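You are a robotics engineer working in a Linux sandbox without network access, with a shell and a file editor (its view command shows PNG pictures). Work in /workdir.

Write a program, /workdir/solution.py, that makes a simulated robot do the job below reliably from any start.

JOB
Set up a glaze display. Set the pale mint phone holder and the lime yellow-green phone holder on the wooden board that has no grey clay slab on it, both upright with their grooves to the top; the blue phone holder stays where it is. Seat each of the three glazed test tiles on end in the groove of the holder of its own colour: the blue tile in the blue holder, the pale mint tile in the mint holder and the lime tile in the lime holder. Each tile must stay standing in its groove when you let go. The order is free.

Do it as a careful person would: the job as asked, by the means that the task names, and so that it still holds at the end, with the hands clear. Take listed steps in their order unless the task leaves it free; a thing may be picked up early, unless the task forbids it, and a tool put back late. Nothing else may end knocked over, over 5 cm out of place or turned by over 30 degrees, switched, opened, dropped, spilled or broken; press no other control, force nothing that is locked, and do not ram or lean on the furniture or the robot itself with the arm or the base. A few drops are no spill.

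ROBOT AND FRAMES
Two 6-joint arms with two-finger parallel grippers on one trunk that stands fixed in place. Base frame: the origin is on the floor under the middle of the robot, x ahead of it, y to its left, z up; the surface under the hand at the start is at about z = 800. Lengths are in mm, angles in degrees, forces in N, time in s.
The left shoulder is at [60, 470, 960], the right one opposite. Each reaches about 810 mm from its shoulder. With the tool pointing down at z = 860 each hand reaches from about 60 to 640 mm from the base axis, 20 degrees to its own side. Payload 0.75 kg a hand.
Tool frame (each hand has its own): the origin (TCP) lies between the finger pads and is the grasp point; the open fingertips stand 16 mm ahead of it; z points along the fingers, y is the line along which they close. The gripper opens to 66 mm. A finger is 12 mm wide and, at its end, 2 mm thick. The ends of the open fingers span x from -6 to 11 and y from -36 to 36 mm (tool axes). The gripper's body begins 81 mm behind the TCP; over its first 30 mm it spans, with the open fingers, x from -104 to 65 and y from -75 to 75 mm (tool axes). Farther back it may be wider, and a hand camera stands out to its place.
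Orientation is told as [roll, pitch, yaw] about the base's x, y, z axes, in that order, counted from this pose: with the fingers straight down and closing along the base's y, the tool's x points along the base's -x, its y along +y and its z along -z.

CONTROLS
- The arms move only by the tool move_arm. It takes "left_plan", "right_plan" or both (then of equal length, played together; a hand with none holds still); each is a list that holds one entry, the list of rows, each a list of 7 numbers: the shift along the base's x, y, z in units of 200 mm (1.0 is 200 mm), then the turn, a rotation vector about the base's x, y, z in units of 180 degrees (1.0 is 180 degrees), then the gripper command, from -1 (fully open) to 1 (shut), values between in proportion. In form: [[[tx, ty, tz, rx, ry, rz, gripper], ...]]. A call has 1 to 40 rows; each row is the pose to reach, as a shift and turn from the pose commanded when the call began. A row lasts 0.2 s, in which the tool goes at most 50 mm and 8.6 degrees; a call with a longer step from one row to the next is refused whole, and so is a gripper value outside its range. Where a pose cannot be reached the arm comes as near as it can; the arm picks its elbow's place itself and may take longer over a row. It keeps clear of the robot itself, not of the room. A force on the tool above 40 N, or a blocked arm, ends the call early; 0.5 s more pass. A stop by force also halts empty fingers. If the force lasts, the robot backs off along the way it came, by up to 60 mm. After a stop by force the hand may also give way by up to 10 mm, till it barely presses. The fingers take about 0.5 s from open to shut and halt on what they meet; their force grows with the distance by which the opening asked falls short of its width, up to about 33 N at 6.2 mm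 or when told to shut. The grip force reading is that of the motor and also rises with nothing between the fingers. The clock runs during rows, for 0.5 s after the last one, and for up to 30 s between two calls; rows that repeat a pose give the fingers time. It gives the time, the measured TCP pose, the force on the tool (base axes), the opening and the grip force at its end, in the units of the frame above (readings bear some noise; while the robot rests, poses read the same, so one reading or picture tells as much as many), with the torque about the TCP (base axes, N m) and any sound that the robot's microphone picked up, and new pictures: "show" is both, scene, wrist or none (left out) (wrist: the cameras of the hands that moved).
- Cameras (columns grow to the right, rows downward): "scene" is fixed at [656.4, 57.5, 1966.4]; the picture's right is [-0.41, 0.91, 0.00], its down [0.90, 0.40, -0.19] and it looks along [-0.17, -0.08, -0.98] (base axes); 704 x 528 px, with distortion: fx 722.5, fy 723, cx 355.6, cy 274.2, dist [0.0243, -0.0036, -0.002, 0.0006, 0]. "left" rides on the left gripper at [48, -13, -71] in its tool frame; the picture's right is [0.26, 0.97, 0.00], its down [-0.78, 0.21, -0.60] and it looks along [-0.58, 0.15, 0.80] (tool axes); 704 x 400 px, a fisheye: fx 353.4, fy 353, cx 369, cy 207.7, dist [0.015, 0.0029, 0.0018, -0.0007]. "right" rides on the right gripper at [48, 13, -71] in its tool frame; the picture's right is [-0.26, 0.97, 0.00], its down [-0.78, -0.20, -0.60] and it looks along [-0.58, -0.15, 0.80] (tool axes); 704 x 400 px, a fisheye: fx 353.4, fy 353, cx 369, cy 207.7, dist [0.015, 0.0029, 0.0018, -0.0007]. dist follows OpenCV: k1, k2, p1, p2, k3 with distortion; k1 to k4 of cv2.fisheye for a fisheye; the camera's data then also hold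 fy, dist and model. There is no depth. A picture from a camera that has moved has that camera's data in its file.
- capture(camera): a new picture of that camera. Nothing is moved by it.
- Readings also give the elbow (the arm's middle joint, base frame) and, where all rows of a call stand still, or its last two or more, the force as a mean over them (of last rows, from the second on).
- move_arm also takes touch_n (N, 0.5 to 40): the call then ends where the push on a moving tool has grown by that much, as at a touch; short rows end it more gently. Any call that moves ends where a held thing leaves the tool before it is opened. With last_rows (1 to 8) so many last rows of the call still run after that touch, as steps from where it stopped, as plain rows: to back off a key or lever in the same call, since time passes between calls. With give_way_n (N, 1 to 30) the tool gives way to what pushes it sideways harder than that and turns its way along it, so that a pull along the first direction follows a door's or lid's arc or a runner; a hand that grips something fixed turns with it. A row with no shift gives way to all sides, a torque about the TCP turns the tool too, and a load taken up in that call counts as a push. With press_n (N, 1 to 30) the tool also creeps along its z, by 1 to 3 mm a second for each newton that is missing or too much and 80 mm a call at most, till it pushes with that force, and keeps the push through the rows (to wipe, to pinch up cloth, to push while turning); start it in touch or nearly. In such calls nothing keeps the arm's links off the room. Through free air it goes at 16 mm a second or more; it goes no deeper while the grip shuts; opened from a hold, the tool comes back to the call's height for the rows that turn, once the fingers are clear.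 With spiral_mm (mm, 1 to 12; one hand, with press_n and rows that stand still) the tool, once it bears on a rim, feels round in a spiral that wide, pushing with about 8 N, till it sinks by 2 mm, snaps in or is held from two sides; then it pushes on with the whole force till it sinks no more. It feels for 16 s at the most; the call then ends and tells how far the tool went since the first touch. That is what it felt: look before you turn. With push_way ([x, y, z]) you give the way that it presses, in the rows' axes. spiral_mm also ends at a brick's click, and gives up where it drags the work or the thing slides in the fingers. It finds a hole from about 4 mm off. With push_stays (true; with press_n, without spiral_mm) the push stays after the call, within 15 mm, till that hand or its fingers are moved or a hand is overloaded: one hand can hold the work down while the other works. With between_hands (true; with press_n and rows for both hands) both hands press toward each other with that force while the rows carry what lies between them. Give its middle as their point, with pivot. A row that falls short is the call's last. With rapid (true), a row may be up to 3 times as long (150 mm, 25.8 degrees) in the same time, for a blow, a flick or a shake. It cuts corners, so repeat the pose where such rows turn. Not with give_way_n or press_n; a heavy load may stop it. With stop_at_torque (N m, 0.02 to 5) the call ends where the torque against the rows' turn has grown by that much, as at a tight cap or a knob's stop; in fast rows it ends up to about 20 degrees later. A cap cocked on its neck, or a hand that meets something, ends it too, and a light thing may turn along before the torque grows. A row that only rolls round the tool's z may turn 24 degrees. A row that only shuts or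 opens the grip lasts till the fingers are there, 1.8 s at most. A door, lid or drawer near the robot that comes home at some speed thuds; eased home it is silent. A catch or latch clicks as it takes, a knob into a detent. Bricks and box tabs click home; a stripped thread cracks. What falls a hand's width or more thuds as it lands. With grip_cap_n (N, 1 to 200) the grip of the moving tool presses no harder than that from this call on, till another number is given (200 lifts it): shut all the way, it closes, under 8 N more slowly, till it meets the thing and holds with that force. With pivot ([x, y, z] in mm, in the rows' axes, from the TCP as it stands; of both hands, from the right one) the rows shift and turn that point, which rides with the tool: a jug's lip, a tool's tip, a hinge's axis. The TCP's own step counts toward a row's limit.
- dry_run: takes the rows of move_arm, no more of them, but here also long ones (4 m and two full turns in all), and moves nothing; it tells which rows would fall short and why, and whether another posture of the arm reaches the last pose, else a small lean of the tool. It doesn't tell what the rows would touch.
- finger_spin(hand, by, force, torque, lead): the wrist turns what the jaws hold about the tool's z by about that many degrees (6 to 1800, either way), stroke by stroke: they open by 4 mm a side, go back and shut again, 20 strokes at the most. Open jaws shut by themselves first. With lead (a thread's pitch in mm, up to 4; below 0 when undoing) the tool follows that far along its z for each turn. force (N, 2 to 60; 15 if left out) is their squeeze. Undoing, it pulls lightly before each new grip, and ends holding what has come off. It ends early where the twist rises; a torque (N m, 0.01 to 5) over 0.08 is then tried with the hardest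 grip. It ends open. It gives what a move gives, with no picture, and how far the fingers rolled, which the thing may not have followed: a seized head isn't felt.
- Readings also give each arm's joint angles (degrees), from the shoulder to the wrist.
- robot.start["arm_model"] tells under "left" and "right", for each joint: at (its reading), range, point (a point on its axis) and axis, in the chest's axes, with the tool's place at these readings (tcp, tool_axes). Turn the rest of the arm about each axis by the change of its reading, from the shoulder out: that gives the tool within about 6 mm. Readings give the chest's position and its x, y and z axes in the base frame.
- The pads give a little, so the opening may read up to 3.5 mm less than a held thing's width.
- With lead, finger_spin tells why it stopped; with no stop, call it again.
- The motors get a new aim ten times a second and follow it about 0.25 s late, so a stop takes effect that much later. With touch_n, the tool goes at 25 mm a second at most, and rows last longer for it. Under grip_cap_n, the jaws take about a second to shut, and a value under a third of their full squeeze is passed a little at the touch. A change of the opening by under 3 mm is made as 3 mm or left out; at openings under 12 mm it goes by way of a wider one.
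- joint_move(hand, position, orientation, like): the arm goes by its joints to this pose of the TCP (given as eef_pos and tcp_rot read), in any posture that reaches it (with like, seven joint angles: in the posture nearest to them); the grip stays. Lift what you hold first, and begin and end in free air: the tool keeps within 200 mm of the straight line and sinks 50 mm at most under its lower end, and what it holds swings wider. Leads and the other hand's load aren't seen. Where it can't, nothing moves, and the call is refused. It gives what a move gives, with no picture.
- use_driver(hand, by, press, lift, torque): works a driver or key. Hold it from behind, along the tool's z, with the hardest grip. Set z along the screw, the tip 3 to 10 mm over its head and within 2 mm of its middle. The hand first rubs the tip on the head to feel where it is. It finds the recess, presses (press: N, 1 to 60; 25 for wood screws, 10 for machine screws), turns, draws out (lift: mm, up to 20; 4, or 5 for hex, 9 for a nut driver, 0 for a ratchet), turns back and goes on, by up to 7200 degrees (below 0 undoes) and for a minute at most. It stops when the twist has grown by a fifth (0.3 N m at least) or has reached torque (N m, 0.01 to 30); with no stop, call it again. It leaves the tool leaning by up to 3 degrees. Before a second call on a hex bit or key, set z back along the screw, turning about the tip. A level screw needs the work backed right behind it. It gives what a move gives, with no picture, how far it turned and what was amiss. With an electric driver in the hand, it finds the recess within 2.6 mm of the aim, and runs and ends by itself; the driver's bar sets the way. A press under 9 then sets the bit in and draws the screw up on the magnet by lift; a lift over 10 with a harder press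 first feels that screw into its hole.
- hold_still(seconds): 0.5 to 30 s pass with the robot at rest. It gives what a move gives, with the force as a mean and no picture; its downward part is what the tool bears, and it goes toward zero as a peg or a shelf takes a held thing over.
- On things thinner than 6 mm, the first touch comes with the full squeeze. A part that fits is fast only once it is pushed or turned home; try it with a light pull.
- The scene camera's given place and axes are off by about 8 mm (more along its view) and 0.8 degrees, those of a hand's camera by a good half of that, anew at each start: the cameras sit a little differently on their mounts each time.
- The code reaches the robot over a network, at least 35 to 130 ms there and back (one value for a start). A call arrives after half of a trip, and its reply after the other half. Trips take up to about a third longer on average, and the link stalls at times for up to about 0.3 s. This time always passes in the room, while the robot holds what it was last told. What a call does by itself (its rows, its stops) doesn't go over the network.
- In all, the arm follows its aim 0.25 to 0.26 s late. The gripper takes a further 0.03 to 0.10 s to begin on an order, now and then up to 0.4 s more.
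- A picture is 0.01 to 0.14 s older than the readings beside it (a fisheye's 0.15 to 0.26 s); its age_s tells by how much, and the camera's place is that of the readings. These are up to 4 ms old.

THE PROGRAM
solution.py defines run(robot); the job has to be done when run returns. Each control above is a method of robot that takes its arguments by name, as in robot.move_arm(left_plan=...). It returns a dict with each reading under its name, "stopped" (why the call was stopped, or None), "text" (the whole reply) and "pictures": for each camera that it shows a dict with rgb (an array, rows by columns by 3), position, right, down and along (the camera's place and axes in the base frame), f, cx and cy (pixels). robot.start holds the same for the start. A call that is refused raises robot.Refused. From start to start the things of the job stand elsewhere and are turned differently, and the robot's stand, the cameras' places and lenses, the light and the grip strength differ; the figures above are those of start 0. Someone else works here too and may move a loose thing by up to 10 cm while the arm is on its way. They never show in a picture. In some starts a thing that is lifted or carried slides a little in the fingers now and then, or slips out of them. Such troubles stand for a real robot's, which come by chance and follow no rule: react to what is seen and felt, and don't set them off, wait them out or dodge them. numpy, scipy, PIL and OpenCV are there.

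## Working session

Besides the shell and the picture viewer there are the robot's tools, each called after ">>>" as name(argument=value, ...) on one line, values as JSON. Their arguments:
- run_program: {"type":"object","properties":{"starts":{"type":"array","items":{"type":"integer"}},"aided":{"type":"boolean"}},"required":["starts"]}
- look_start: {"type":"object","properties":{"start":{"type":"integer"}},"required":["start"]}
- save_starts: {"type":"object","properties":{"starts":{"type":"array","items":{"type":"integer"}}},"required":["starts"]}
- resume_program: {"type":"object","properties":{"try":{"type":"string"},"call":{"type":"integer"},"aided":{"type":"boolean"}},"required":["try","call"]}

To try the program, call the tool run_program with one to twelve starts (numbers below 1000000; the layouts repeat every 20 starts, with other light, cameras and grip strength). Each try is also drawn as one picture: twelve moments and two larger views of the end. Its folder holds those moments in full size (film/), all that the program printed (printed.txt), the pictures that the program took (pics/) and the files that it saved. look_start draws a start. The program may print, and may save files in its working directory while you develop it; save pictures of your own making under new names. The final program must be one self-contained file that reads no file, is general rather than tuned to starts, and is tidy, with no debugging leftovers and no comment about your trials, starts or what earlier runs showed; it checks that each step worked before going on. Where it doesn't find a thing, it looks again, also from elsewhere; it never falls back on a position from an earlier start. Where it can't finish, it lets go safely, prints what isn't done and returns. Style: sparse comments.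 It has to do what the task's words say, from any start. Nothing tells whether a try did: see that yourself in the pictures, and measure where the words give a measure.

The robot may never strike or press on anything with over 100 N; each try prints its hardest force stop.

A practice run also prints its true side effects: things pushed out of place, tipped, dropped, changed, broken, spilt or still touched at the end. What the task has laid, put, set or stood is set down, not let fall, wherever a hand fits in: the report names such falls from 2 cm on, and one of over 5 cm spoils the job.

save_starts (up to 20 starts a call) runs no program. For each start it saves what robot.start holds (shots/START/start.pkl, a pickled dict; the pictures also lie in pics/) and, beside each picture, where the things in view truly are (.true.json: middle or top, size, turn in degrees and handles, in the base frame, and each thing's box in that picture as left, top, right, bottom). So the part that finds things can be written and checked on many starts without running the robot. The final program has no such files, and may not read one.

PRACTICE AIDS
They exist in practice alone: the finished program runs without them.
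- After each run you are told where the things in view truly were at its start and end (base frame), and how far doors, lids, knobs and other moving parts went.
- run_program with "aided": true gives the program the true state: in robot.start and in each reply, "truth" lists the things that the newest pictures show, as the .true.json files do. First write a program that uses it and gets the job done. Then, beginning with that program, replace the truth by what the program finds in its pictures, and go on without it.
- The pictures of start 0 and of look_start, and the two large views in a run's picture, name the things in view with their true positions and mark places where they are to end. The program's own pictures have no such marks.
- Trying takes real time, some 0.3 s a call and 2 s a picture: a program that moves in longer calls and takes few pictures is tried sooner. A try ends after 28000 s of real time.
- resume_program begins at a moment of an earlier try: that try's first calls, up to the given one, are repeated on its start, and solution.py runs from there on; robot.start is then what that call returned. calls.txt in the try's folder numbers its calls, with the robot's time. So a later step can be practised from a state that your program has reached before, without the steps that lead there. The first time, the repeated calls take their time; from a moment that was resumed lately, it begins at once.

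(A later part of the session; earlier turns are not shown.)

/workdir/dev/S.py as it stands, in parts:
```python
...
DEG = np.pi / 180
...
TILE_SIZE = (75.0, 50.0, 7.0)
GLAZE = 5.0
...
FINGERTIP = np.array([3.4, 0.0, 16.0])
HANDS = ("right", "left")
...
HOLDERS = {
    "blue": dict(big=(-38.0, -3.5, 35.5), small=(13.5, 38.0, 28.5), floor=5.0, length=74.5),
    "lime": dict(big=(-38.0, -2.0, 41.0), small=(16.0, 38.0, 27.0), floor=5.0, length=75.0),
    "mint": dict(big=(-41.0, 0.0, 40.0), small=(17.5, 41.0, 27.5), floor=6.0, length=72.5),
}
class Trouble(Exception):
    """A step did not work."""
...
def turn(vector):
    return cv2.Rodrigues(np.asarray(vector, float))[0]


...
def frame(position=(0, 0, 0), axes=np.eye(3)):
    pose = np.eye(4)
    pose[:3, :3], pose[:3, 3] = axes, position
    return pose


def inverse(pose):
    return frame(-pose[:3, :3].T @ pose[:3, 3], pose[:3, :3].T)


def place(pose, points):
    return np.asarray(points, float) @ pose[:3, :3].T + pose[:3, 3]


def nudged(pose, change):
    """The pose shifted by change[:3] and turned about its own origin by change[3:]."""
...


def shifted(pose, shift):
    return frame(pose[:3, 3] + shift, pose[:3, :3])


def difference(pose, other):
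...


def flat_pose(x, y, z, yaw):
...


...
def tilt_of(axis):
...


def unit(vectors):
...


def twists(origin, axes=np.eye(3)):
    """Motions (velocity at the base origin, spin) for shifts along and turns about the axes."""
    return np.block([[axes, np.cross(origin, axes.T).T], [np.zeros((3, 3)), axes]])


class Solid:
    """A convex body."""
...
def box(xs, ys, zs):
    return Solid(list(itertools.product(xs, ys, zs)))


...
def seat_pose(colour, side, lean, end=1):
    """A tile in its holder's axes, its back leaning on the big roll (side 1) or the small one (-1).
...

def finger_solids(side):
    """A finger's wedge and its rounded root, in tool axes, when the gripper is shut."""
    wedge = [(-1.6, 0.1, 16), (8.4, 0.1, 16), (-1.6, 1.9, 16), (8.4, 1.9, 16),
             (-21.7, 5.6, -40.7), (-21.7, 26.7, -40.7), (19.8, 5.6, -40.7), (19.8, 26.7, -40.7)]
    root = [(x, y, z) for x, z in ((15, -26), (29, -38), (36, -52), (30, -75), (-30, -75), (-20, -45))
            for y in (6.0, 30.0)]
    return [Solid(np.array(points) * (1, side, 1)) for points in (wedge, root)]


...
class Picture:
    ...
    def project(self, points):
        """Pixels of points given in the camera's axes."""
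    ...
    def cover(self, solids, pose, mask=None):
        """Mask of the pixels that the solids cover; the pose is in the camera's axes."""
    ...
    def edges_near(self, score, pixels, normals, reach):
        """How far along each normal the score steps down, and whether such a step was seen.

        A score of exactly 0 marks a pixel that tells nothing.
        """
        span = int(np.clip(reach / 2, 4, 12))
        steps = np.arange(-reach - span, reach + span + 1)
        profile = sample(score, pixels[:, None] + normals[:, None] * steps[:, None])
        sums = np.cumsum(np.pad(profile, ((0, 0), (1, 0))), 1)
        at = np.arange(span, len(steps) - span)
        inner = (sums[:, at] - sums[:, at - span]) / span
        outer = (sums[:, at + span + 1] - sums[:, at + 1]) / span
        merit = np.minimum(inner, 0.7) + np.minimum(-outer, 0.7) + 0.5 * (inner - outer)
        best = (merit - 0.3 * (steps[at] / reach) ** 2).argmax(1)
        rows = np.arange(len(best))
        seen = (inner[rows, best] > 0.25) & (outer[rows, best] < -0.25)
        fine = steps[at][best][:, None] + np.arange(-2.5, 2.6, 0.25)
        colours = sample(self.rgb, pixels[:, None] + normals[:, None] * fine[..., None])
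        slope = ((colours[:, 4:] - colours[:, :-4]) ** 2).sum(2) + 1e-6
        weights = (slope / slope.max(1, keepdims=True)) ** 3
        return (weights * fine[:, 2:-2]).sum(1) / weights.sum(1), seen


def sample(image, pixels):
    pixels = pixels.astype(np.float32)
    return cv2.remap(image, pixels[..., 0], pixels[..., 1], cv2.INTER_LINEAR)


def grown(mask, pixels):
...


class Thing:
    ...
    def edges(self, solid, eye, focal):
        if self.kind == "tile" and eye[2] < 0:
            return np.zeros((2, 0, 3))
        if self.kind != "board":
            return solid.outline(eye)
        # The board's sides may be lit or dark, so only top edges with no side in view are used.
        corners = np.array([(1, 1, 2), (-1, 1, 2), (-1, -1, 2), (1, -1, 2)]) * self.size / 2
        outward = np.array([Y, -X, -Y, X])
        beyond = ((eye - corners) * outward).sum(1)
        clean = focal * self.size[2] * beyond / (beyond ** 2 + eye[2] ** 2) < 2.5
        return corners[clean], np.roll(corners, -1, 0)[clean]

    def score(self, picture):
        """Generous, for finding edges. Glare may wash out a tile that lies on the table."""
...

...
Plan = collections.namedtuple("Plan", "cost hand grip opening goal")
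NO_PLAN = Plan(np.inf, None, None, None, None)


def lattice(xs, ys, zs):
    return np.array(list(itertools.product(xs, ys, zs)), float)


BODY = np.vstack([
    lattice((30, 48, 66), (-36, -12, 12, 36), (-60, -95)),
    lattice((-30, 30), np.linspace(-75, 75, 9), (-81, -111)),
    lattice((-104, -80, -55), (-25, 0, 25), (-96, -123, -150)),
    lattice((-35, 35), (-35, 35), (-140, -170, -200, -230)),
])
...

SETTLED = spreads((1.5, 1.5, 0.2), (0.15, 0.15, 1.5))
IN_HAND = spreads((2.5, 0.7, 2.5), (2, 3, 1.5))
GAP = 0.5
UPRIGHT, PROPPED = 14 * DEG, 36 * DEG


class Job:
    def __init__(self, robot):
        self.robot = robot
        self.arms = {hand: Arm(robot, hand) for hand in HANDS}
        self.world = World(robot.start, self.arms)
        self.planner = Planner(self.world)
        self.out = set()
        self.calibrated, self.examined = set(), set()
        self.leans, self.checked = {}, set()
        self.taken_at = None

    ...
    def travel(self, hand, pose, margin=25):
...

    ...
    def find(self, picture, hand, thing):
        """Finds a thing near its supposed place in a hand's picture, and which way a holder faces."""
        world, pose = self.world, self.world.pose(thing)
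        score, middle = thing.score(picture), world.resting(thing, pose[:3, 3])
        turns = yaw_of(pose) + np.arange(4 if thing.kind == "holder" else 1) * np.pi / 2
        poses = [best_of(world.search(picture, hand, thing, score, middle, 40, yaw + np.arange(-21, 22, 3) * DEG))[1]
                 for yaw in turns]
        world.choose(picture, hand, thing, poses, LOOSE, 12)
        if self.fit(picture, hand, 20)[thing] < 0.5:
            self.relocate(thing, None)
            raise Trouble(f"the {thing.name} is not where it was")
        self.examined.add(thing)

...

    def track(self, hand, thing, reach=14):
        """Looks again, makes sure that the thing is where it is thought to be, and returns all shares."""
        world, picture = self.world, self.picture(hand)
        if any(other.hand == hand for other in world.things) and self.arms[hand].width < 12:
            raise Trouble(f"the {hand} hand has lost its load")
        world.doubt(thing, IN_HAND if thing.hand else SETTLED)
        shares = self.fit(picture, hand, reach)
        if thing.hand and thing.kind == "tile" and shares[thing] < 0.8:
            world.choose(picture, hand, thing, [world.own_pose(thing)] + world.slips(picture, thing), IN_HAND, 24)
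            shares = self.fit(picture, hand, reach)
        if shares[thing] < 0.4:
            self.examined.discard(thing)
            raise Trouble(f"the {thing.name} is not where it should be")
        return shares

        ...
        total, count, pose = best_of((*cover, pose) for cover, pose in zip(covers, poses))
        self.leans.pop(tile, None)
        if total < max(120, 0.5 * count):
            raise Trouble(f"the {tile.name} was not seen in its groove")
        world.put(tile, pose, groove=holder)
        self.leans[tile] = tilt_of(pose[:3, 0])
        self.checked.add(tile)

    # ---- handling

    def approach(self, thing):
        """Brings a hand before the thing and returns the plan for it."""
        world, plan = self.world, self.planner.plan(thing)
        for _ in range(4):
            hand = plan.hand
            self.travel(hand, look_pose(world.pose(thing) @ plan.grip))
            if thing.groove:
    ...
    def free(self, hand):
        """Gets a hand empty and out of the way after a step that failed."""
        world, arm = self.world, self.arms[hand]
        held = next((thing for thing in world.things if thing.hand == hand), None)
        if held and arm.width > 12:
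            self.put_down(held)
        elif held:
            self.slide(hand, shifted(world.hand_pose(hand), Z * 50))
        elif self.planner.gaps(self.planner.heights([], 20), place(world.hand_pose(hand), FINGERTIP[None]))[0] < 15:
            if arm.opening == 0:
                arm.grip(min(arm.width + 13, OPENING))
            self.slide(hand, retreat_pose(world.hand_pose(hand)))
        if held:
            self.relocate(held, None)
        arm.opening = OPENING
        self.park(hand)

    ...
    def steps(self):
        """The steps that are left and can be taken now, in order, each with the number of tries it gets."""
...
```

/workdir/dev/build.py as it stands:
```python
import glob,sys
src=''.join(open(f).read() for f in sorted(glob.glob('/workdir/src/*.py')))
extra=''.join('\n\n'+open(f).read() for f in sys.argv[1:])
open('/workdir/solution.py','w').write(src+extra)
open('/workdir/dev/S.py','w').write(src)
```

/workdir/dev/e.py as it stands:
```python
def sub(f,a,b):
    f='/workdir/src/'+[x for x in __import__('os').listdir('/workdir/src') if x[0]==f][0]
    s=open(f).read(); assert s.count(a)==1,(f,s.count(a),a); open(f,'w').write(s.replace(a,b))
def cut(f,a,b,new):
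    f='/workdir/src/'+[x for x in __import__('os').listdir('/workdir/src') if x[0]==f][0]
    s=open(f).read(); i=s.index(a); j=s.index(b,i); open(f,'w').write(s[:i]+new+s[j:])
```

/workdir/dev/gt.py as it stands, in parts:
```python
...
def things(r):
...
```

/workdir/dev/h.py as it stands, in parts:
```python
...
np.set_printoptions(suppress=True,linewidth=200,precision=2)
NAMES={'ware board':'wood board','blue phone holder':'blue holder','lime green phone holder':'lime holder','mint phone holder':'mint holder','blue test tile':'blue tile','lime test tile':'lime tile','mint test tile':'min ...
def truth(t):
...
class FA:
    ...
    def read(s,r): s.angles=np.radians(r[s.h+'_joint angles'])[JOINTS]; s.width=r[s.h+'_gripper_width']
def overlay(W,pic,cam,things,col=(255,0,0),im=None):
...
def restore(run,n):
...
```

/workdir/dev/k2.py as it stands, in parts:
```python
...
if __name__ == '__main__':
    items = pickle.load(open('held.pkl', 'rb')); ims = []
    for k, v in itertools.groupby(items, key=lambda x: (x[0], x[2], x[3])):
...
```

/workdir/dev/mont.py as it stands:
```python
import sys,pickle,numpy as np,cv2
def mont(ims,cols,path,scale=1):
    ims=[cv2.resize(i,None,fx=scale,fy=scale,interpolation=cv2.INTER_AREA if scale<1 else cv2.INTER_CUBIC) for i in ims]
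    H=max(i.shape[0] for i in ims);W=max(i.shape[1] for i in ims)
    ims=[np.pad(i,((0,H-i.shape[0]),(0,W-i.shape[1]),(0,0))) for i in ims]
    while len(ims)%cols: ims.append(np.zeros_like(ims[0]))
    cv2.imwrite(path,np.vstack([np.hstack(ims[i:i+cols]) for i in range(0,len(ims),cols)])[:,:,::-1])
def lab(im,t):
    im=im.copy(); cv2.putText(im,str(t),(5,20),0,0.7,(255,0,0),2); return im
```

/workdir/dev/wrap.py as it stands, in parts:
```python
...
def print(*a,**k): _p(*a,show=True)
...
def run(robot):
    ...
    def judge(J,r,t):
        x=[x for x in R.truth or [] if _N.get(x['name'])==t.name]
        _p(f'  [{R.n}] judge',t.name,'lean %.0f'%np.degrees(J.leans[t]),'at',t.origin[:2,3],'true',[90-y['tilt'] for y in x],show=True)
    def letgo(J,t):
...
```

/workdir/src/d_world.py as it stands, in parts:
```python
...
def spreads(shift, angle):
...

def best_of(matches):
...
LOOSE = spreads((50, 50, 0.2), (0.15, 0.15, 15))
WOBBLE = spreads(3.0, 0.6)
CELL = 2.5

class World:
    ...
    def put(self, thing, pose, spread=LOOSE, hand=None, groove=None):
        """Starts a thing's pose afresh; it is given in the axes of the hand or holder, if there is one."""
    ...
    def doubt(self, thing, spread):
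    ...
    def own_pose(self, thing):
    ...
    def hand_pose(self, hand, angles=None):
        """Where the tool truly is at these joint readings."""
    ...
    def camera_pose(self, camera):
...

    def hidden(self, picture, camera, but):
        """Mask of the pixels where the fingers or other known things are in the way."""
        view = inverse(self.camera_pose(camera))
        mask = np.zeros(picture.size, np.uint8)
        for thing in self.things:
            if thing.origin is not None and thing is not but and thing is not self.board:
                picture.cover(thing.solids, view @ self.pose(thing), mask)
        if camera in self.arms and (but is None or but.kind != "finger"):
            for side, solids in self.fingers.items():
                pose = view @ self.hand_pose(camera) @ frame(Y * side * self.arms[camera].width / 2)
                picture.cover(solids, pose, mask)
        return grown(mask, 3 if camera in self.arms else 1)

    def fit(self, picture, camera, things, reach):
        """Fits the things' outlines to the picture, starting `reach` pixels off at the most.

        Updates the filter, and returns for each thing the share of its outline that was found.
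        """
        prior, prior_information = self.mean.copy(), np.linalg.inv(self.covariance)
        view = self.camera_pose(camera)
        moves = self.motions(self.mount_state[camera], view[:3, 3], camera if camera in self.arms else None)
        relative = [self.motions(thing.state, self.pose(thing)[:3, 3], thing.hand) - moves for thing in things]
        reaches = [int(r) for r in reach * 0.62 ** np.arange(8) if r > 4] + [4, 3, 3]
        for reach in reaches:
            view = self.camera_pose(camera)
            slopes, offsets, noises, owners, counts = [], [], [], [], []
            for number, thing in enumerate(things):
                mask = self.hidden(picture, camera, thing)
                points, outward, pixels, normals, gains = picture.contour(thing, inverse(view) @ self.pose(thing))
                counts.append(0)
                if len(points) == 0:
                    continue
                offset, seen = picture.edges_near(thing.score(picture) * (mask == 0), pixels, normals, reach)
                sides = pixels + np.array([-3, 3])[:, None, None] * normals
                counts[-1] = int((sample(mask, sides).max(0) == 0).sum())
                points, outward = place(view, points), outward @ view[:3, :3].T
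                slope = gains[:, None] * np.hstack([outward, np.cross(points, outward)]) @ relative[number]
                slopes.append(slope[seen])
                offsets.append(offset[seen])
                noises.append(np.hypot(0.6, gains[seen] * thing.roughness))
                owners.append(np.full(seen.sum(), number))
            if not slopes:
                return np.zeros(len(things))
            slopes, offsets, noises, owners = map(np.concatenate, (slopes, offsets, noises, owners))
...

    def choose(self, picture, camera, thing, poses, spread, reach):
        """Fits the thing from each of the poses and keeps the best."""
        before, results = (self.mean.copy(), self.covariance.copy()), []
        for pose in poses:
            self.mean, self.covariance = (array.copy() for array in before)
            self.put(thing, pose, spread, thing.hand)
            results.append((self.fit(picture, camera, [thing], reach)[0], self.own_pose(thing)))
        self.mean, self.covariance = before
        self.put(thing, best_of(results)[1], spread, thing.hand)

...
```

```bash
cd /workdir/dev; cp -r ../src ../src_v2; cat > m1.py <<'E'
from e import *
sub('a','''def twists(origin''','''def lattice(*axes):
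    return np.array(list(itertools.product(*axes)), float)


def twists(origin''')
sub('a','return Solid(list(itertools.product(xs, ys, zs)))','return Solid(lattice(xs, ys, zs))')
sub('e','''def lattice(xs, ys, zs):
    return np.array(list(itertools.product(xs, ys, zs)), float)


''','')
sub('e','''NO_PLAN = Plan(np.inf, None, None, None, None)


BODY''','''NO_PLAN = Plan(np.inf, None, None, None, None)
BODY''')
sub('a','''def finger_solids(side):''','''def groove_poses(colour, side):
    """How a tile may come to rest in its holder's axes: upright, leaning back, or flat on both rolls."""
    poses = [shifted(seat_pose(colour, side, 0), X * side * gap) for gap in range(1, 12, 2)]
    poses += [seat_pose(colour, side, lean * DEG) for lean in range(2, 50, 2)]
    (x0, z0), (x1, z1) = (((start + end) / 2, height) for start, end, height in
                          (HOLDERS[colour]["big"], HOLDERS[colour]["small"]))
    slope = frame((x0, 0, z0), turn(Y * np.arctan2(z0 - z1, x1 - x0)))
    poses += [slope @ flat_pose(x, 0, TILE_SIZE[2] / 2, (side < 0) * np.pi) for x in range(2, 44, 2)]
    return np.array([nudged(pose, np.r_[0, along, 0, 0, 0, twist * DEG])
                     for pose in poses for along in range(-18, 19, 2) for twist in range(-8, 9, 4)])


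def tile_marks():
    """Points on a tile's edges and points on its glaze.

    Each has its place and the normals of the two faces that meet there; those on edges their direction too.
    """
    length, width, half = np.array(TILE_SIZE) / 2
    edges = []
    glaze = [((x * length, y * width, half), Z, Z) for x, y in lattice(np.linspace(-0.9, 0.9, 7),
                                                                       np.linspace(-0.85, 0.85, 4))]
    for normal in (X, Y, -X, -Y):
        along, size = np.cross(Z, normal), np.array([length, width, 0])
        for share in np.linspace(-0.92, 0.92, 11):
            rim = (normal + along * share) * size
            edges += [(rim + Z * z, normal, other, along)
                      for z, other in ((half, Z), (half - GLAZE, normal), (-half, -Z))]
            glaze.append((rim + Z * (half - GLAZE / 2), normal, normal))
        edges += [((normal + along) * size + Z * z, normal, along, Z) for z in (0, 2)]
    return np.array(edges), np.array(glaze)


TILE_EDGES, TILE_GLAZE = tile_marks()


def finger_solids(side):''')
cut('b','''        fine = steps[at][best][:, None]''','''def sample(image''','''        return self.steepest(pixels, normals, steps[at][best]), seen

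    def steepest(self, pixels, normals, offsets):
        """How far along each normal the colour changes fastest, close to the given offsets."""
        fine = offsets[:, None] + np.arange(-2.5, 2.6, 0.25)
        colours = sample(self.rgb, pixels[:, None] + normals[:, None] * fine[..., None])
        slope = ((colours[:, 4:] - colours[:, :-4]) ** 2).sum(2) + 1e-6
        weights = (slope / slope.max(1, keepdims=True)) ** 3
        return (weights * fine[:, 2:-2]).sum(1) / weights.sum(1)

    @functools.cached_property
    def grain(self):
        """For each pixel, how clearly an edge runs there, as a vector at twice the angle of its normal."""
        dx, dy = (cv2.Sobel(np.log(self.rgb + 20), -1, *order) / 8 for order in ((1, 0), (0, 1)))
        xx, yy, xy = ((a * b).sum(2) for a, b in ((dx, dx), (dy, dy), (dx, dy)))
        contrast = cv2.GaussianBlur(xx + yy, (0, 0), 3) + 0.0015
        return cv2.GaussianBlur(np.dstack([xx - yy, 2 * xy]), (0, 0), 1.3) / contrast[..., None]

    def edginess(self, pixels, normals):
        """From 0 to 1: whether edges of any colour run through the pixels, across the normals."""
        x, y = np.moveaxis(normals, -1, 0)
        return np.clip((sample(self.grain, pixels) * np.stack([x * x - y * y, 2 * x * y], -1)).sum(-1), 0, 1)

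    def marks(self, marks, poses):
        """For each pose in the camera's axes: the marks' places, and from 0 to 1 how openly they face the camera."""
        axes, origins = poses[:, :3, :3], poses[:, None, :3, 3]
        rays = unit(-origins @ axes - marks[:, 0])
        facing = np.maximum((rays * marks[:, 1]).sum(2), (rays * marks[:, 2]).sum(2))
        return marks[:, 0] @ axes.transpose(0, 2, 1) + origins, np.clip(facing / 0.2, 0, 1)


''')
sub('b','''        if self.kind == "tile" and eye[2] < 0:
            return np.zeros((2, 0, 3))
''','')
cut('d','''    def hidden(self''','''    def fit(self''','''    def behind_fingers(self, picture, camera):
        mask = np.zeros(picture.size, np.uint8)
        if camera in self.arms:
            hand = inverse(self.camera_pose(camera)) @ self.hand_pose(camera)
            for side, solids in self.fingers.items():
                picture.cover(solids, hand @ frame(Y * side * self.arms[camera].width / 2), mask)
        return mask

    def hidden(self, picture, camera, but):
        """Mask of the pixels where the fingers or other known things are in the way."""
        view = inverse(self.camera_pose(camera))
        mask = self.behind_fingers(picture, camera) * (but is None or but.kind != "finger")
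        for thing in self.things:
            if thing.origin is not None and thing is not but and thing is not self.board:
                picture.cover(thing.solids, view @ self.pose(thing), mask)
        return grown(mask, 3 if camera in self.arms else 1)

    def measure(self, picture, camera, thing, pixels, normals, reach):
        """For points on a thing's outline: how far off its edge is, whether it was seen, and whether it can be."""
        # Glaze mirrors the room when seen aslant, so a held tile is known by its edges alone.
        mirrors = thing.kind == "tile" and thing.hand
        mask = grown(self.behind_fingers(picture, camera), 3) if mirrors else self.hidden(picture, camera, thing)
        clear = sample(mask, pixels + np.array([-3, 3])[:, None, None] * normals).max(0) == 0
        if not mirrors:
            return *picture.edges_near(thing.score(picture) * (mask == 0), pixels, normals, reach), clear
        offsets = picture.steepest(pixels, normals, np.zeros(len(pixels)))
        return offsets, clear & (picture.edginess((pixels + normals * offsets[:, None])[None], normals)[0] > 0.5), clear

''')
sub('d','''                mask = self.hidden(picture, camera, thing)
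                points, outward''','''                points, outward''')
sub('d','''                offset, seen = picture.edges_near(thing.score(picture) * (mask == 0), pixels, normals, reach)
                sides = pixels + np.array([-3, 3])[:, None, None] * normals
                counts[-1] = int((sample(mask, sides).max(0) == 0).sum())
''','''                offset, seen, clear = self.measure(picture, camera, thing, pixels, normals, reach)
                counts[-1] = clear.sum()
''')
s=open('../src/d_world.py').read(); i=s.index('    def choose(self')
s=s[:i]+'''    def choose(self, picture, camera, thing, poses):
        """Fits the thing from each of the poses and keeps the best."""
        before, results = (self.mean.copy(), self.covariance.copy()), []
        for pose in poses:
            self.mean, self.covariance = (array.copy() for array in before)
            self.put(thing, pose)
            results.append((self.fit(picture, camera, [thing], 12)[0], self.own_pose(thing)))
        self.mean, self.covariance = before
        self.put(thing, best_of(results)[1])

    def evidence(self, picture, camera, tile, poses):
        """How well a tile's edges and colour bear out each pose in its hand or holder, and what share of them does."""
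        view = self.camera_pose(camera)
        poses = inverse(view) @ (self.hand_pose(tile.hand) if tile.hand else self.pose(tile.groove)) @ poses
        clear = (grown(self.behind_fingers(picture, camera), 3) == 0).astype(np.float32)
        # Low in a groove, a tile is hidden by the rolls.
        floor = self.pose(tile.groove)[2, 3] + 22 if tile.groove else 0
        total = count = 0
        for marks, worth in ((TILE_EDGES, 1), (TILE_GLAZE, 0.4)):
            points, weights = picture.marks(marks, poses)
            pixels = picture.project(points)
            weights = worth * weights * sample(clear, pixels) * (points @ view[2, :3] + view[2, 3] > floor)
            if marks is TILE_EDGES:
                ahead = picture.project(points + 0.1 * marks[:, 3] @ poses[:, :3, :3].transpose(0, 2, 1))
                values = picture.edginess(pixels, unit(ahead - pixels)[..., ::-1] * (1, -1))
            else:
                values = 0.3 + 0.7 * sample(tile.score(picture), pixels).clip(-0.5 + marks[:, 1, 2] / 4, 1)
            total, count = total + (weights * values).sum(1), count + weights.sum(1)
        return total - 0.3 * count, total / np.maximum(count, 20)

    def follow_slide(self, picture, tile):
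        """Finds a tile between the fingers, in which it may have slid and turned."""
        def slid(slides):
            axes = Rotation.from_rotvec(slides[:, 2:] * Y * DEG).as_matrix()
            poses = np.tile(np.eye(4), (len(slides), 1, 1))
            shifts = slides[:, :1] * X + slides[:, 1:2] * Z - FINGERTIP
            poses[:, :3, :3], poses[:, :3, 3] = axes, FINGERTIP + (axes @ shifts[..., None])[..., 0]
            return poses @ self.own_pose(tile)

        step = np.array([1.5, 2, 3])
        slides = lattice(range(-8, 9), range(-5, 11), range(-11, 12)) * step
        for keep in (12, 4, 1):
            merits = self.evidence(picture, tile.hand, tile, slid(slides))[0]
            merits -= 2 * np.log1p(np.linalg.norm(slides / (1.5, 2, 2), axis=1))
            best, step = slides[np.argsort(-merits)[:keep]], step / 3
            slides = (best[:, None] + lattice(*[range(-2, 3)] * 3) * step).reshape(-1, 3)
        self.put(tile, slid(best)[0], SNUG, tile.hand)
'''
open('../src/d_world.py','w').write(s)
sub('d','''WOBBLE = spreads(3.0, 0.6)
''','''SETTLED = spreads((1.5, 1.5, 0.2), (0.15, 0.15, 1.5))
IN_HAND = spreads((2.5, 0.7, 2.5), (2, 3, 1.5))
SNUG = spreads(0.5, 0.7)
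WOBBLE = spreads(3.0, 0.6)
''')
sub('f','''SETTLED = spreads((1.5, 1.5, 0.2), (0.15, 0.15, 1.5))
IN_HAND = spreads((2.5, 0.7, 2.5), (2, 3, 1.5))
GAP = 0.5
''','''GAP = 3.0
''')
sub('f','world.choose(picture, hand, thing, poses, LOOSE, 12)','world.choose(picture, hand, thing, poses)')
cut('f','''    def track(self''','''    # ---- handling''','''    def load(self, hand):
        return next((thing for thing in self.world.things if thing.hand == hand), None)

    def track(self, hand, thing, reach=14):
        """Looks again, and makes sure that the thing and the hand's load are where they are thought to be."""
        world, picture, load = self.world, self.picture(hand), self.load(hand)
        if load and self.arms[hand].width < 12:
            raise Trouble(f"the {hand} hand has lost its load")
        if load and load.kind == "tile":
            world.follow_slide(picture, load)
        elif load:
            world.doubt(load, IN_HAND)
        if thing is not load:
            world.doubt(thing, SETTLED)
        shares = self.fit(picture, hand, reach)
        for each in (thing, load or thing):
            if shares[each] < 0.4:
                self.examined.discard(each)
                raise Trouble(f"the {each.name} is not where it should be")

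    def judge(self, tile):
        """Looks how a tile stands in its groove, from before its glaze and if need be from either side."""
        world, holder = self.world, tile.groove
        side, hands = self.sides[tile], sorted(HANDS, key=lambda hand: hand not in self.out)
        middle, poses = world.pose(holder) @ seat_pose(tile.colour, side, 0), groove_poses(tile.colour, side)
        self.leans.pop(tile, None)
        for aside in (0, 40, -40):
            facing = turn(Z * aside * DEG) @ middle[:3, 2]
            hand, pose = self.planner.view(middle[:3, 3] + Z * 30, 190, hands, facing)
            self.travel(hand, pose)
            picture = self.picture(hand)
            world.doubt(holder, SETTLED)
            self.fit(picture, hand, 24)
            merits, shares = world.evidence(picture, hand, tile, poses)
            if shares[merits.argmax()] > 0.6:
                world.put(tile, poses[merits.argmax()], groove=holder)
                self.leans[tile] = tilt_of(tile.origin[:3, 0])
                self.checked.add(tile)
                return
        raise Trouble(f"the {tile.name} was not seen in its groove")

''')
sub('f','''        self.leans, self.checked = {}, set()''','''        self.sides, self.leans, self.checked = {}, {}, set()''')
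sub('f','''        held = next((thing for thing in world.things if thing.hand == hand), None)
''','''        held = self.load(hand)
''')
E
python m1.py; cd ..; python dev/build.py; cat > dev/k3.py <<'E'
from h import *
items = pickle.load(open('held.pkl', 'rb')); ims = []
for k, v in itertools.groupby(items, key=lambda x: (x[0], x[2], x[3])):
    v = list(v); out = []; own = None; t0 = time.time()
    if k[0]<'011': continue
    for r, n, t, ep in v:
        J, pic, cam = restore(r, n); W=J.world; tile = W.things[t]
        if own is None: own = own0 = W.own_pose(tile)
        W.put(tile,own,IN_HAND,cam); W.follow_slide(pic,tile); e=W.evidence(pic,cam,tile,W.own_pose(tile)[None])
        sh=J.fit(pic,cam,14)[tile]; own=W.own_pose(tile); d=difference(inverse(own0)@own,np.eye(4))
        out.append('%d:%.1f,%.1f,%.1f,%.1f s%.0f/%.0f' % (n, d[0],d[1],d[2],d[4]/DEG,100*e[1][0],100*sh))
    print(k[:2], ' | '.join(out), '%.1fs' % ((time.time() - t0) / len(v)))
E
cd dev; python k3.py
```

```text
('011_2', 4) 80:0.2,-0.3,0.0,-0.0 s93/95 | 83:0.3,-0.2,-0.1,-0.2 s82/95 | 85:0.4,-0.2,-0.2,-0.2 s83/94 | 87:0.2,-0.3,-0.0,-0.0 s90/95 | 92:0.5,-0.3,-0.2,-0.4 s89/91 0.7s
('011_2', 6) 414:-0.1,0.2,0.1,-0.1 s89/98 | 417:-0.2,0.2,0.2,-0.1 s74/65 | 420:-0.3,0.2,0.3,-0.0 s76/61 | 422:-0.3,0.1,0.2,-0.1 s79/70 | 427:-0.0,-0.1,-1.3,2.1 s80/72 0.6s
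('011_6', 4) 78:0.7,-0.1,0.0,-0.1 s84/93 | 82:0.9,-0.3,-0.0,-0.3 s84/96 0.7s
('011_6', 4) 112:0.6,0.2,0.6,-0.1 s85/91 | 115:0.1,-0.0,0.8,0.8 s84/94 0.6s
('011_6', 4) 145:0.4,-0.1,0.5,-0.1 s87/93 | 148:-3.1,-0.2,0.0,-0.9 s88/97 | 152:-3.5,-0.2,-0.1,-0.7 s89/95 | 154:-3.5,-0.1,-0.2,-0.8 s88/88 | 159:-3.7,-0.0,-0.3,-0.7 s82/78 0.6s
('011_6', 5) 178:-0.1,-0.1,-0.0,0.2 s94/96 | 181:-0.4,0.2,0.2,0.2 s92/91 | 184:-0.5,0.2,0.2,0.3 s91/94 | 186:-0.5,0.2,0.2,0.3 s97/94 | 191:-0.8,0.1,0.3,0.4 s95/92 0.7s
('011_6', 6) 451:0.7,0.2,0.1,0.2 s84/61 | 454:-0.1,0.2,-0.2,0.2 s79/71 | 458:0.7,0.1,0.1,-0.0 s77/65 | 460:0.6,0.2,0.1,0.1 s81/72 | 465:0.7,0.2,0.2,0.1 s77/70 0.7s
('011_7', 4) 79:0.2,-0.4,0.1,-0.2 s89/97 | 82:0.5,-0.3,-0.1,-0.3 s85/92 | 84:0.4,-0.3,-0.2,-0.2 s84/92 | 87:0.5,-0.3,-0.2,-0.3 s87/92 | 92:0.4,-0.4,0.1,-1.2 s84/90 0.6s
('011_7', 5) 117:-0.0,-0.0,-0.0,-0.0 s92/96 | 120:0.3,-0.1,0.1,-0.1 s91/94 | 122:0.4,-0.1,0.2,-0.2 s95/93 | 124:0.6,-0.0,0.3,-0.2 s97/93 | 129:0.3,0.0,0.1,-0.1 s93/90 0.7s
('011_7', 6) 389:0.1,-0.0,-0.0,0.1 s90/96 | 392:0.5,0.0,0.2,-0.0 s82/76 | 395:0.6,0.0,0.2,-0.1 s78/65 | 397:0.5,-0.0,0.2,0.0 s79/72 | 402:0.1,0.1,0.1,0.3 s77/63 0.6s
('011_11', 4) 78:-0.0,-0.0,-0.0,-0.1 s94/98 | 80:-0.0,-0.1,0.0,-0.1 s92/95 0.7s
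('011_11', 4) 102:0.1,-0.2,-0.0,0.2 s82/95 | 106:0.5,0.0,-0.8,2.1 s80/95 0.5s
('011_11', 4) 136:-0.4,0.2,-0.3,-0.2 s83/94 | 140:-0.4,-0.0,-1.3,-3.1 s82/91 0.6s
('011_11', 4) 170:-0.3,0.3,-0.3,-0.2 s83/95 | 174:-0.1,-0.0,-0.3,-0.5 s77/91 0.6s
('011_11', 4) 204:-0.6,0.3,-0.0,-0.3 s83/98 | 208:-1.1,0.0,-1.7,-3.9 s79/89 0.6s
('011_11', 4) 238:-0.3,0.1,-0.6,-0.2 s84/97 | 242:-0.2,-0.2,-0.7,-0.4 s78/94 0.6s
('011_11', 4) 272:-0.2,0.1,-0.2,-0.3 s82/96 | 276:-0.1,-0.2,-0.1,-0.3 s80/95 | 278:-0.1,-0.2,-0.2,-0.3 s89/95 | 281:-0.1,-0.2,-0.2,-0.5 s89/89 | 286:0.1,-0.2,0.1,0.3 s88/86 0.6s
('011_11', 5) 305:-0.2,-0.0,0.0,0.1 s94/96 | 308:-3.9,0.0,-2.3,-4.7 s86/81 | 310:-4.2,0.1,-2.3,-4.4 s96/93 | 312:-4.3,0.2,-2.3,-4.4 s97/94 | 317:-4.1,0.2,-2.2,-4.2 s92/91 0.7s
('011_11', 6) 611:-0.8,0.1,0.2,0.0 s85/82 | 614:-0.6,0.2,0.0,-0.1 s83/66 | 617:-0.6,-0.0,0.1,-0.1 s87/70 | 619:-0.6,-0.0,0.1,0.0 s83/65 | 624:-0.6,0.0,0.2,-0.2 s84/70 0.6s
('012_2', 4) 86:0.2,-0.2,-0.2,-0.0 s92/94 | 89:0.4,-0.2,-0.4,0.0 s86/94 | 91:0.3,-0.0,0.1,-0.6 s83/89 | 94:0.9,-0.0,-0.5,-0.3 s86/96 | 96:0.9,-0.1,-0.5,-0.4 s88/83 | 101:1.0,-0.1,-0.6,-0.5 s91/89 0.6s
('012_2', 5) 120:0.8,-0.3,0.6,0.9 s86/93 | 124:1.1,-0.4,0.4,0.9 s93/90 | 126:1.4,-0.4,0.5,0.5 s93/90 | 128:1.7,-0.3,0.2,0.6 s93/92 | 131:1.7,-0.3,0.2,0.6 s95/94 | 136:1.6,-0.4,0.2,0.7 s91/89 0.6s
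('012_2', 6) 158:-1.4,-0.1,-0.5,0.3 s89/96 | 161:-1.0,-0.2,-0.6,0.0 s89/83 | 163:-1.0,-0.0,-0.7,0.2 s78/69 | 165:-1.0,0.0,-0.7,0.2 s79/71 | 167:-0.9,0.0,-0.6,0.2 s80/70 | 172:-1.1,0.0,-0.6,0.2 s85/72 0.6s
('012_6', 4) 90:-0.2,0.2,0.5,-0.0 s79/96 | 94:-0.6,0.3,0.2,-0.1 s83/90 | 96:-0.6,0.2,0.2,-0.1 s74/79 | 99:-0.6,0.3,0.2,-0.1 s74/81 | 101:-0.5,0.3,0.3,0.0 s75/82 | 105:0.3,0.1,2.0,5.8 s81/90 0.6s
('012_6', 5) 129:0.7,0.0,0.1,-0.0 s94/95 | 132:0.3,0.1,0.2,0.2 s96/91 | 134:0.4,0.3,0.2,0.0 s93/97 | 137:0.5,0.3,0.2,-0.0 s91/97 | 140:0.3,0.3,0.3,0.0 s95/95 | 145:-0.1,0.2,0.4,0.2 s94/90 0.6s
('012_6', 6) 167:-0.3,-0.2,-2.1,-1.3 s81/98 | 170:-1.8,-0.1,-2.0,-2.5 s88/79 | 172:-1.7,-0.3,-1.9,-2.5 s74/71 | 176:-1.7,-0.1,-1.9,-2.5 s71/66 | 180:-1.4,-0.0,-2.3,-3.5 s77/78 | 185:-2.1,-0.2,-3.4,-6.5 s75/77 0.6s
('012_7', 4) 77:0.3,-0.3,0.3,-0.2 s84/98 | 80:0.9,-0.5,-0.1,-0.3 s86/94 | 82:0.7,-0.3,0.0,-0.2 s84/93 | 84:0.8,-0.2,0.0,-0.4 s86/94 | 87:0.8,-0.3,0.0,-0.4 s90/91 | 92:0.5,-0.3,0.2,-0.4 s88/87 0.6s
('012_7', 5) 112:-0.2,0.2,-0.1,0.0 s95/97 | 115:0.1,0.2,-0.0,-0.2 s96/94 | 117:0.2,0.0,0.3,0.1 s86/92 | 121:0.2,0.1,0.1,-0.1 s96/97 | 123:0.1,0.1,0.0,-0.1 s92/97 | 128:0.2,0.2,0.0,-0.2 s85/90 0.5s
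('012_7', 6) 150:0.2,0.0,0.0,-0.1 s88/72 | 153:0.1,0.1,-0.0,-0.1 s90/79 | 155:-0.7,0.2,0.2,1.3 s83/74 | 157:0.1,0.0,-0.0,-0.0 s85/73 | 159:0.0,0.1,-0.1,-0.0 s84/71 | 164:0.2,0.0,0.1,-0.0 s83/70 0.5s
('012_7', 6) 187:0.7,0.1,-0.9,1.8 s85/80 | 189:0.8,0.1,-0.6,1.3 s84/75 | 191:0.7,0.2,-0.8,1.7 s84/71 | 193:0.7,0.1,-0.9,1.8 s83/69 | 198:0.5,0.2,-0.8,1.8 s84/68 0.5s
('012_7', 6) 221:0.2,-0.1,-0.7,1.8 s88/79 | 223:0.3,0.0,-0.7,1.7 s85/76 | 225:0.3,-0.0,-0.7,1.7 s88/76 | 227:0.3,-0.1,-0.7,1.7 s85/69 | 232:0.1,0.0,-0.6,1.8 s85/72 0.5s
```

```bash
cd /workdir/dev; cat > k4.py <<'E'
from h import *
import re
ims=[]
for r in ['012_2','012_6','012_7','011_2','011_6','011_7','011_11']:
    st,L,sn=load(r); a,b=r.split('_'); txt=open(f'../runs/{a}_start{b}/log.txt').read()
    js=[(int(n),c) for n,c in re.findall(r'\[(\d+)\] judge (\w+) tile',txt)]+[(int(n),c) for n,c in re.findall(r'\[(\d+)\] the (\w+) tile was not seen in its',txt)]
    for n,c in sorted(js)[:9]:
        if not [x for x in sn if x['n']==n]: continue
        J,pic,cam=restore(r,n); W=J.world; t=W.tiles[c]; H=W.holders[c]
        side=1 if (inverse(W.pose(H))@W.camera_pose(cam))[0,3]>0 else -1
        W.put(t,seat_pose(c,side,0),groove=H); W.doubt(H,SETTLED); sh=J.fit(pic,cam,24)[H]
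        t0=time.time(); P=groove_poses(c,side); t1=time.time(); m,s=W.evidence(pic,cam,t,P); k=m.argmax(); W.put(t,P[k],groove=H)
        le=np.degrees(np.arccos(np.abs(P[:,2,0]).clip(0,1))); other=np.abs(le-le[k])>12
        tr=[90-x['tilt'] for x in L[n-1][2].get('truth',[]) if x['name']==c+' test tile']
        print(r,n,c,side,'h%.2f'%sh,'lean %.0f'%le[k],P[k][:2,3],'merit %.1f share %.2f'%(m[k],s[k]),'next %.1f (%.0f) %.2f'%(m[other].max(),le[other][m[other].argmax()],s[other][m[other].argmax()]),'true',tr,'%.1f %.1f'%(t1-t0,time.time()-t1))
        u=pic.project(place(inverse(W.camera_pose(cam)),W.pose(t)[:3,3])).astype(int).clip((110,110),(594,290))
        ims.append(lab(overlay(W,pic,cam,[t])[u[1]-110:u[1]+110,u[0]-110:u[0]+110],f'{r}:{n}'))
mont(ims,8,'../view/a.png',1)
E
python k4.py
```

```text
012_2 108 blue 1 h0.98 lean 0 [3. 0.] merit 35.2 share 0.84 next 25.4 (81) 0.60 true [0] 0.1 0.2
012_2 143 lime 1 h0.99 lean 0 [ 2.5 -2. ] merit 35.6 share 0.84 next 29.3 (73) 0.64 true [0] 0.1 0.2
012_2 179 mint 1 h0.97 lean 4 [1.9 0. ] merit 30.9 share 0.76 next 26.7 (76) 0.61 true [5] 0.1 0.2
012_2 185 blue 1 h0.95 lean 0 [3. 0.] merit 35.8 share 0.85 next 28.4 (81) 0.63 true [0] 0.1 0.2
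012_2 191 lime 1 h0.94 lean 0 [ 4.5 -2. ] merit 33.9 share 0.82 next 30.6 (73) 0.71 true [0] 0.1 0.2
012_6 112 blue 1 h0.66 lean 81 [7.46 0.  ] merit 41.5 share 0.78 next 12.3 (0) 0.47 true [81] 0.1 0.2
012_6 116 blue 1 h0.74 lean 81 [7.46 0.  ] merit 44.0 share 0.81 next 13.5 (0) 0.50 true [81] 0.1 0.2
012_6 152 lime 1 h0.99 lean 0 [ 2.5 -2. ] merit 38.3 share 0.89 next 32.9 (73) 0.74 true [0] 0.1 0.2
012_6 192 mint 1 h0.92 lean 76 [13.33 -2.  ] merit 31.6 share 0.67 next 31.0 (0) 0.76 true [0] 0.1 0.2
012_6 200 mint 1 h0.74 lean 0 [10.5  0. ] merit 40.8 share 0.76 next 33.2 (76) 0.62 true [0] 0.1 0.2
012_6 206 blue 1 h0.72 lean 81 [7.46 0.  ] merit 42.4 share 0.80 next 17.5 (0) 0.56 true [81] 0.1 0.3
012_6 212 lime 1 h0.99 lean 73 [ 9.75 -2.  ] merit 35.4 share 0.76 next 34.2 (0) 0.82 true [0] 0.1 0.2
012_7 99 blue 1 h0.94 lean 0 [3. 2.] merit 33.8 share 0.82 next 26.5 (81) 0.61 true [0] 0.1 0.3
012_7 135 lime 1 h0.99 lean 0 [2.5 0. ] merit 35.2 share 0.84 next 31.8 (73) 0.67 true [0] 0.1 0.2
012_7 171 mint 1 h1.00 lean 76 [-9.95  0.  ] merit 27.6 share 0.62 next 26.1 (14) 0.68 true [31] 0.1 0.2
012_7 205 mint 1 h0.98 lean 18 [-2.71  2.  ] merit 30.1 share 0.74 next 29.1 (76) 0.64 true [31] 0.1 0.2
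012_7 239 mint 1 h0.98 lean 0 [4.5 0. ] merit 34.5 share 0.81 next 29.4 (76) 0.64 true [0] 0.1 0.2
012_7 245 blue 1 h0.93 lean 0 [3. 0.] merit 31.6 share 0.78 next 23.7 (81) 0.56 true [0] 0.1 0.2
012_7 251 lime 1 h0.96 lean 0 [4.5 0. ] merit 35.1 share 0.84 next 31.0 (73) 0.66 true [0] 0.1 0.2
011_2 98 blue 1 h0.99 lean 20 [-7.23  0.  ] merit 31.9 share 0.77 next 31.2 (81) 0.66 true [28] 0.1 0.3
011_2 433 mint 1 h0.80 lean 30 [-4.61  2.  ] merit 32.6 share 0.77 next 25.9 (44) 0.69 true [31] 0.1 0.2
011_6 165 blue 1 h0.93 lean 22 [-7.72 -2.  ] merit 35.6 share 0.83 next 29.4 (42) 0.78 true [28] 0.1 0.2
011_6 197 lime 1 h0.80 lean 38 [-4.13  0.  ] merit 36.2 share 0.84 next 34.4 (20) 0.81 true [28] 0.1 0.2
011_6 471 mint 1 h0.94 lean 36 [-4.41  2.  ] merit 30.4 share 0.74 next 21.6 (22) 0.61 true [31] 0.1 0.2
011_7 98 blue 1 h0.95 lean 81 [-16.27   4.  ] merit 30.8 share 0.66 next 28.8 (18) 0.73 true [28] 0.1 0.2
011_7 135 lime 1 h0.60 lean 24 [-4.97  0.  ] merit 33.3 share 0.82 next 32.6 (44) 0.84 true [28] 0.1 0.2
011_7 408 mint 1 h0.74 lean 36 [-4.41  0.  ] merit 34.1 share 0.79 next 22.4 (22) 0.62 true [31] 0.1 0.2
011_11 292 blue 1 h0.95 lean 22 [-7.72  2.  ] merit 35.2 share 0.82 next 28.6 (40) 0.77 true [28] 0.1 0.2
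011_11 323 lime 1 h0.81 lean 38 [-4.13 -2.  ] merit 34.8 share 0.82 next 33.1 (22) 0.79 true [28] 0.1 0.2
011_11 630 mint 1 h1.00 lean 34 [-4.58  0.  ] merit 37.4 share 0.84 next 25.7 (22) 0.67 true [31] 0.1 0.2
```

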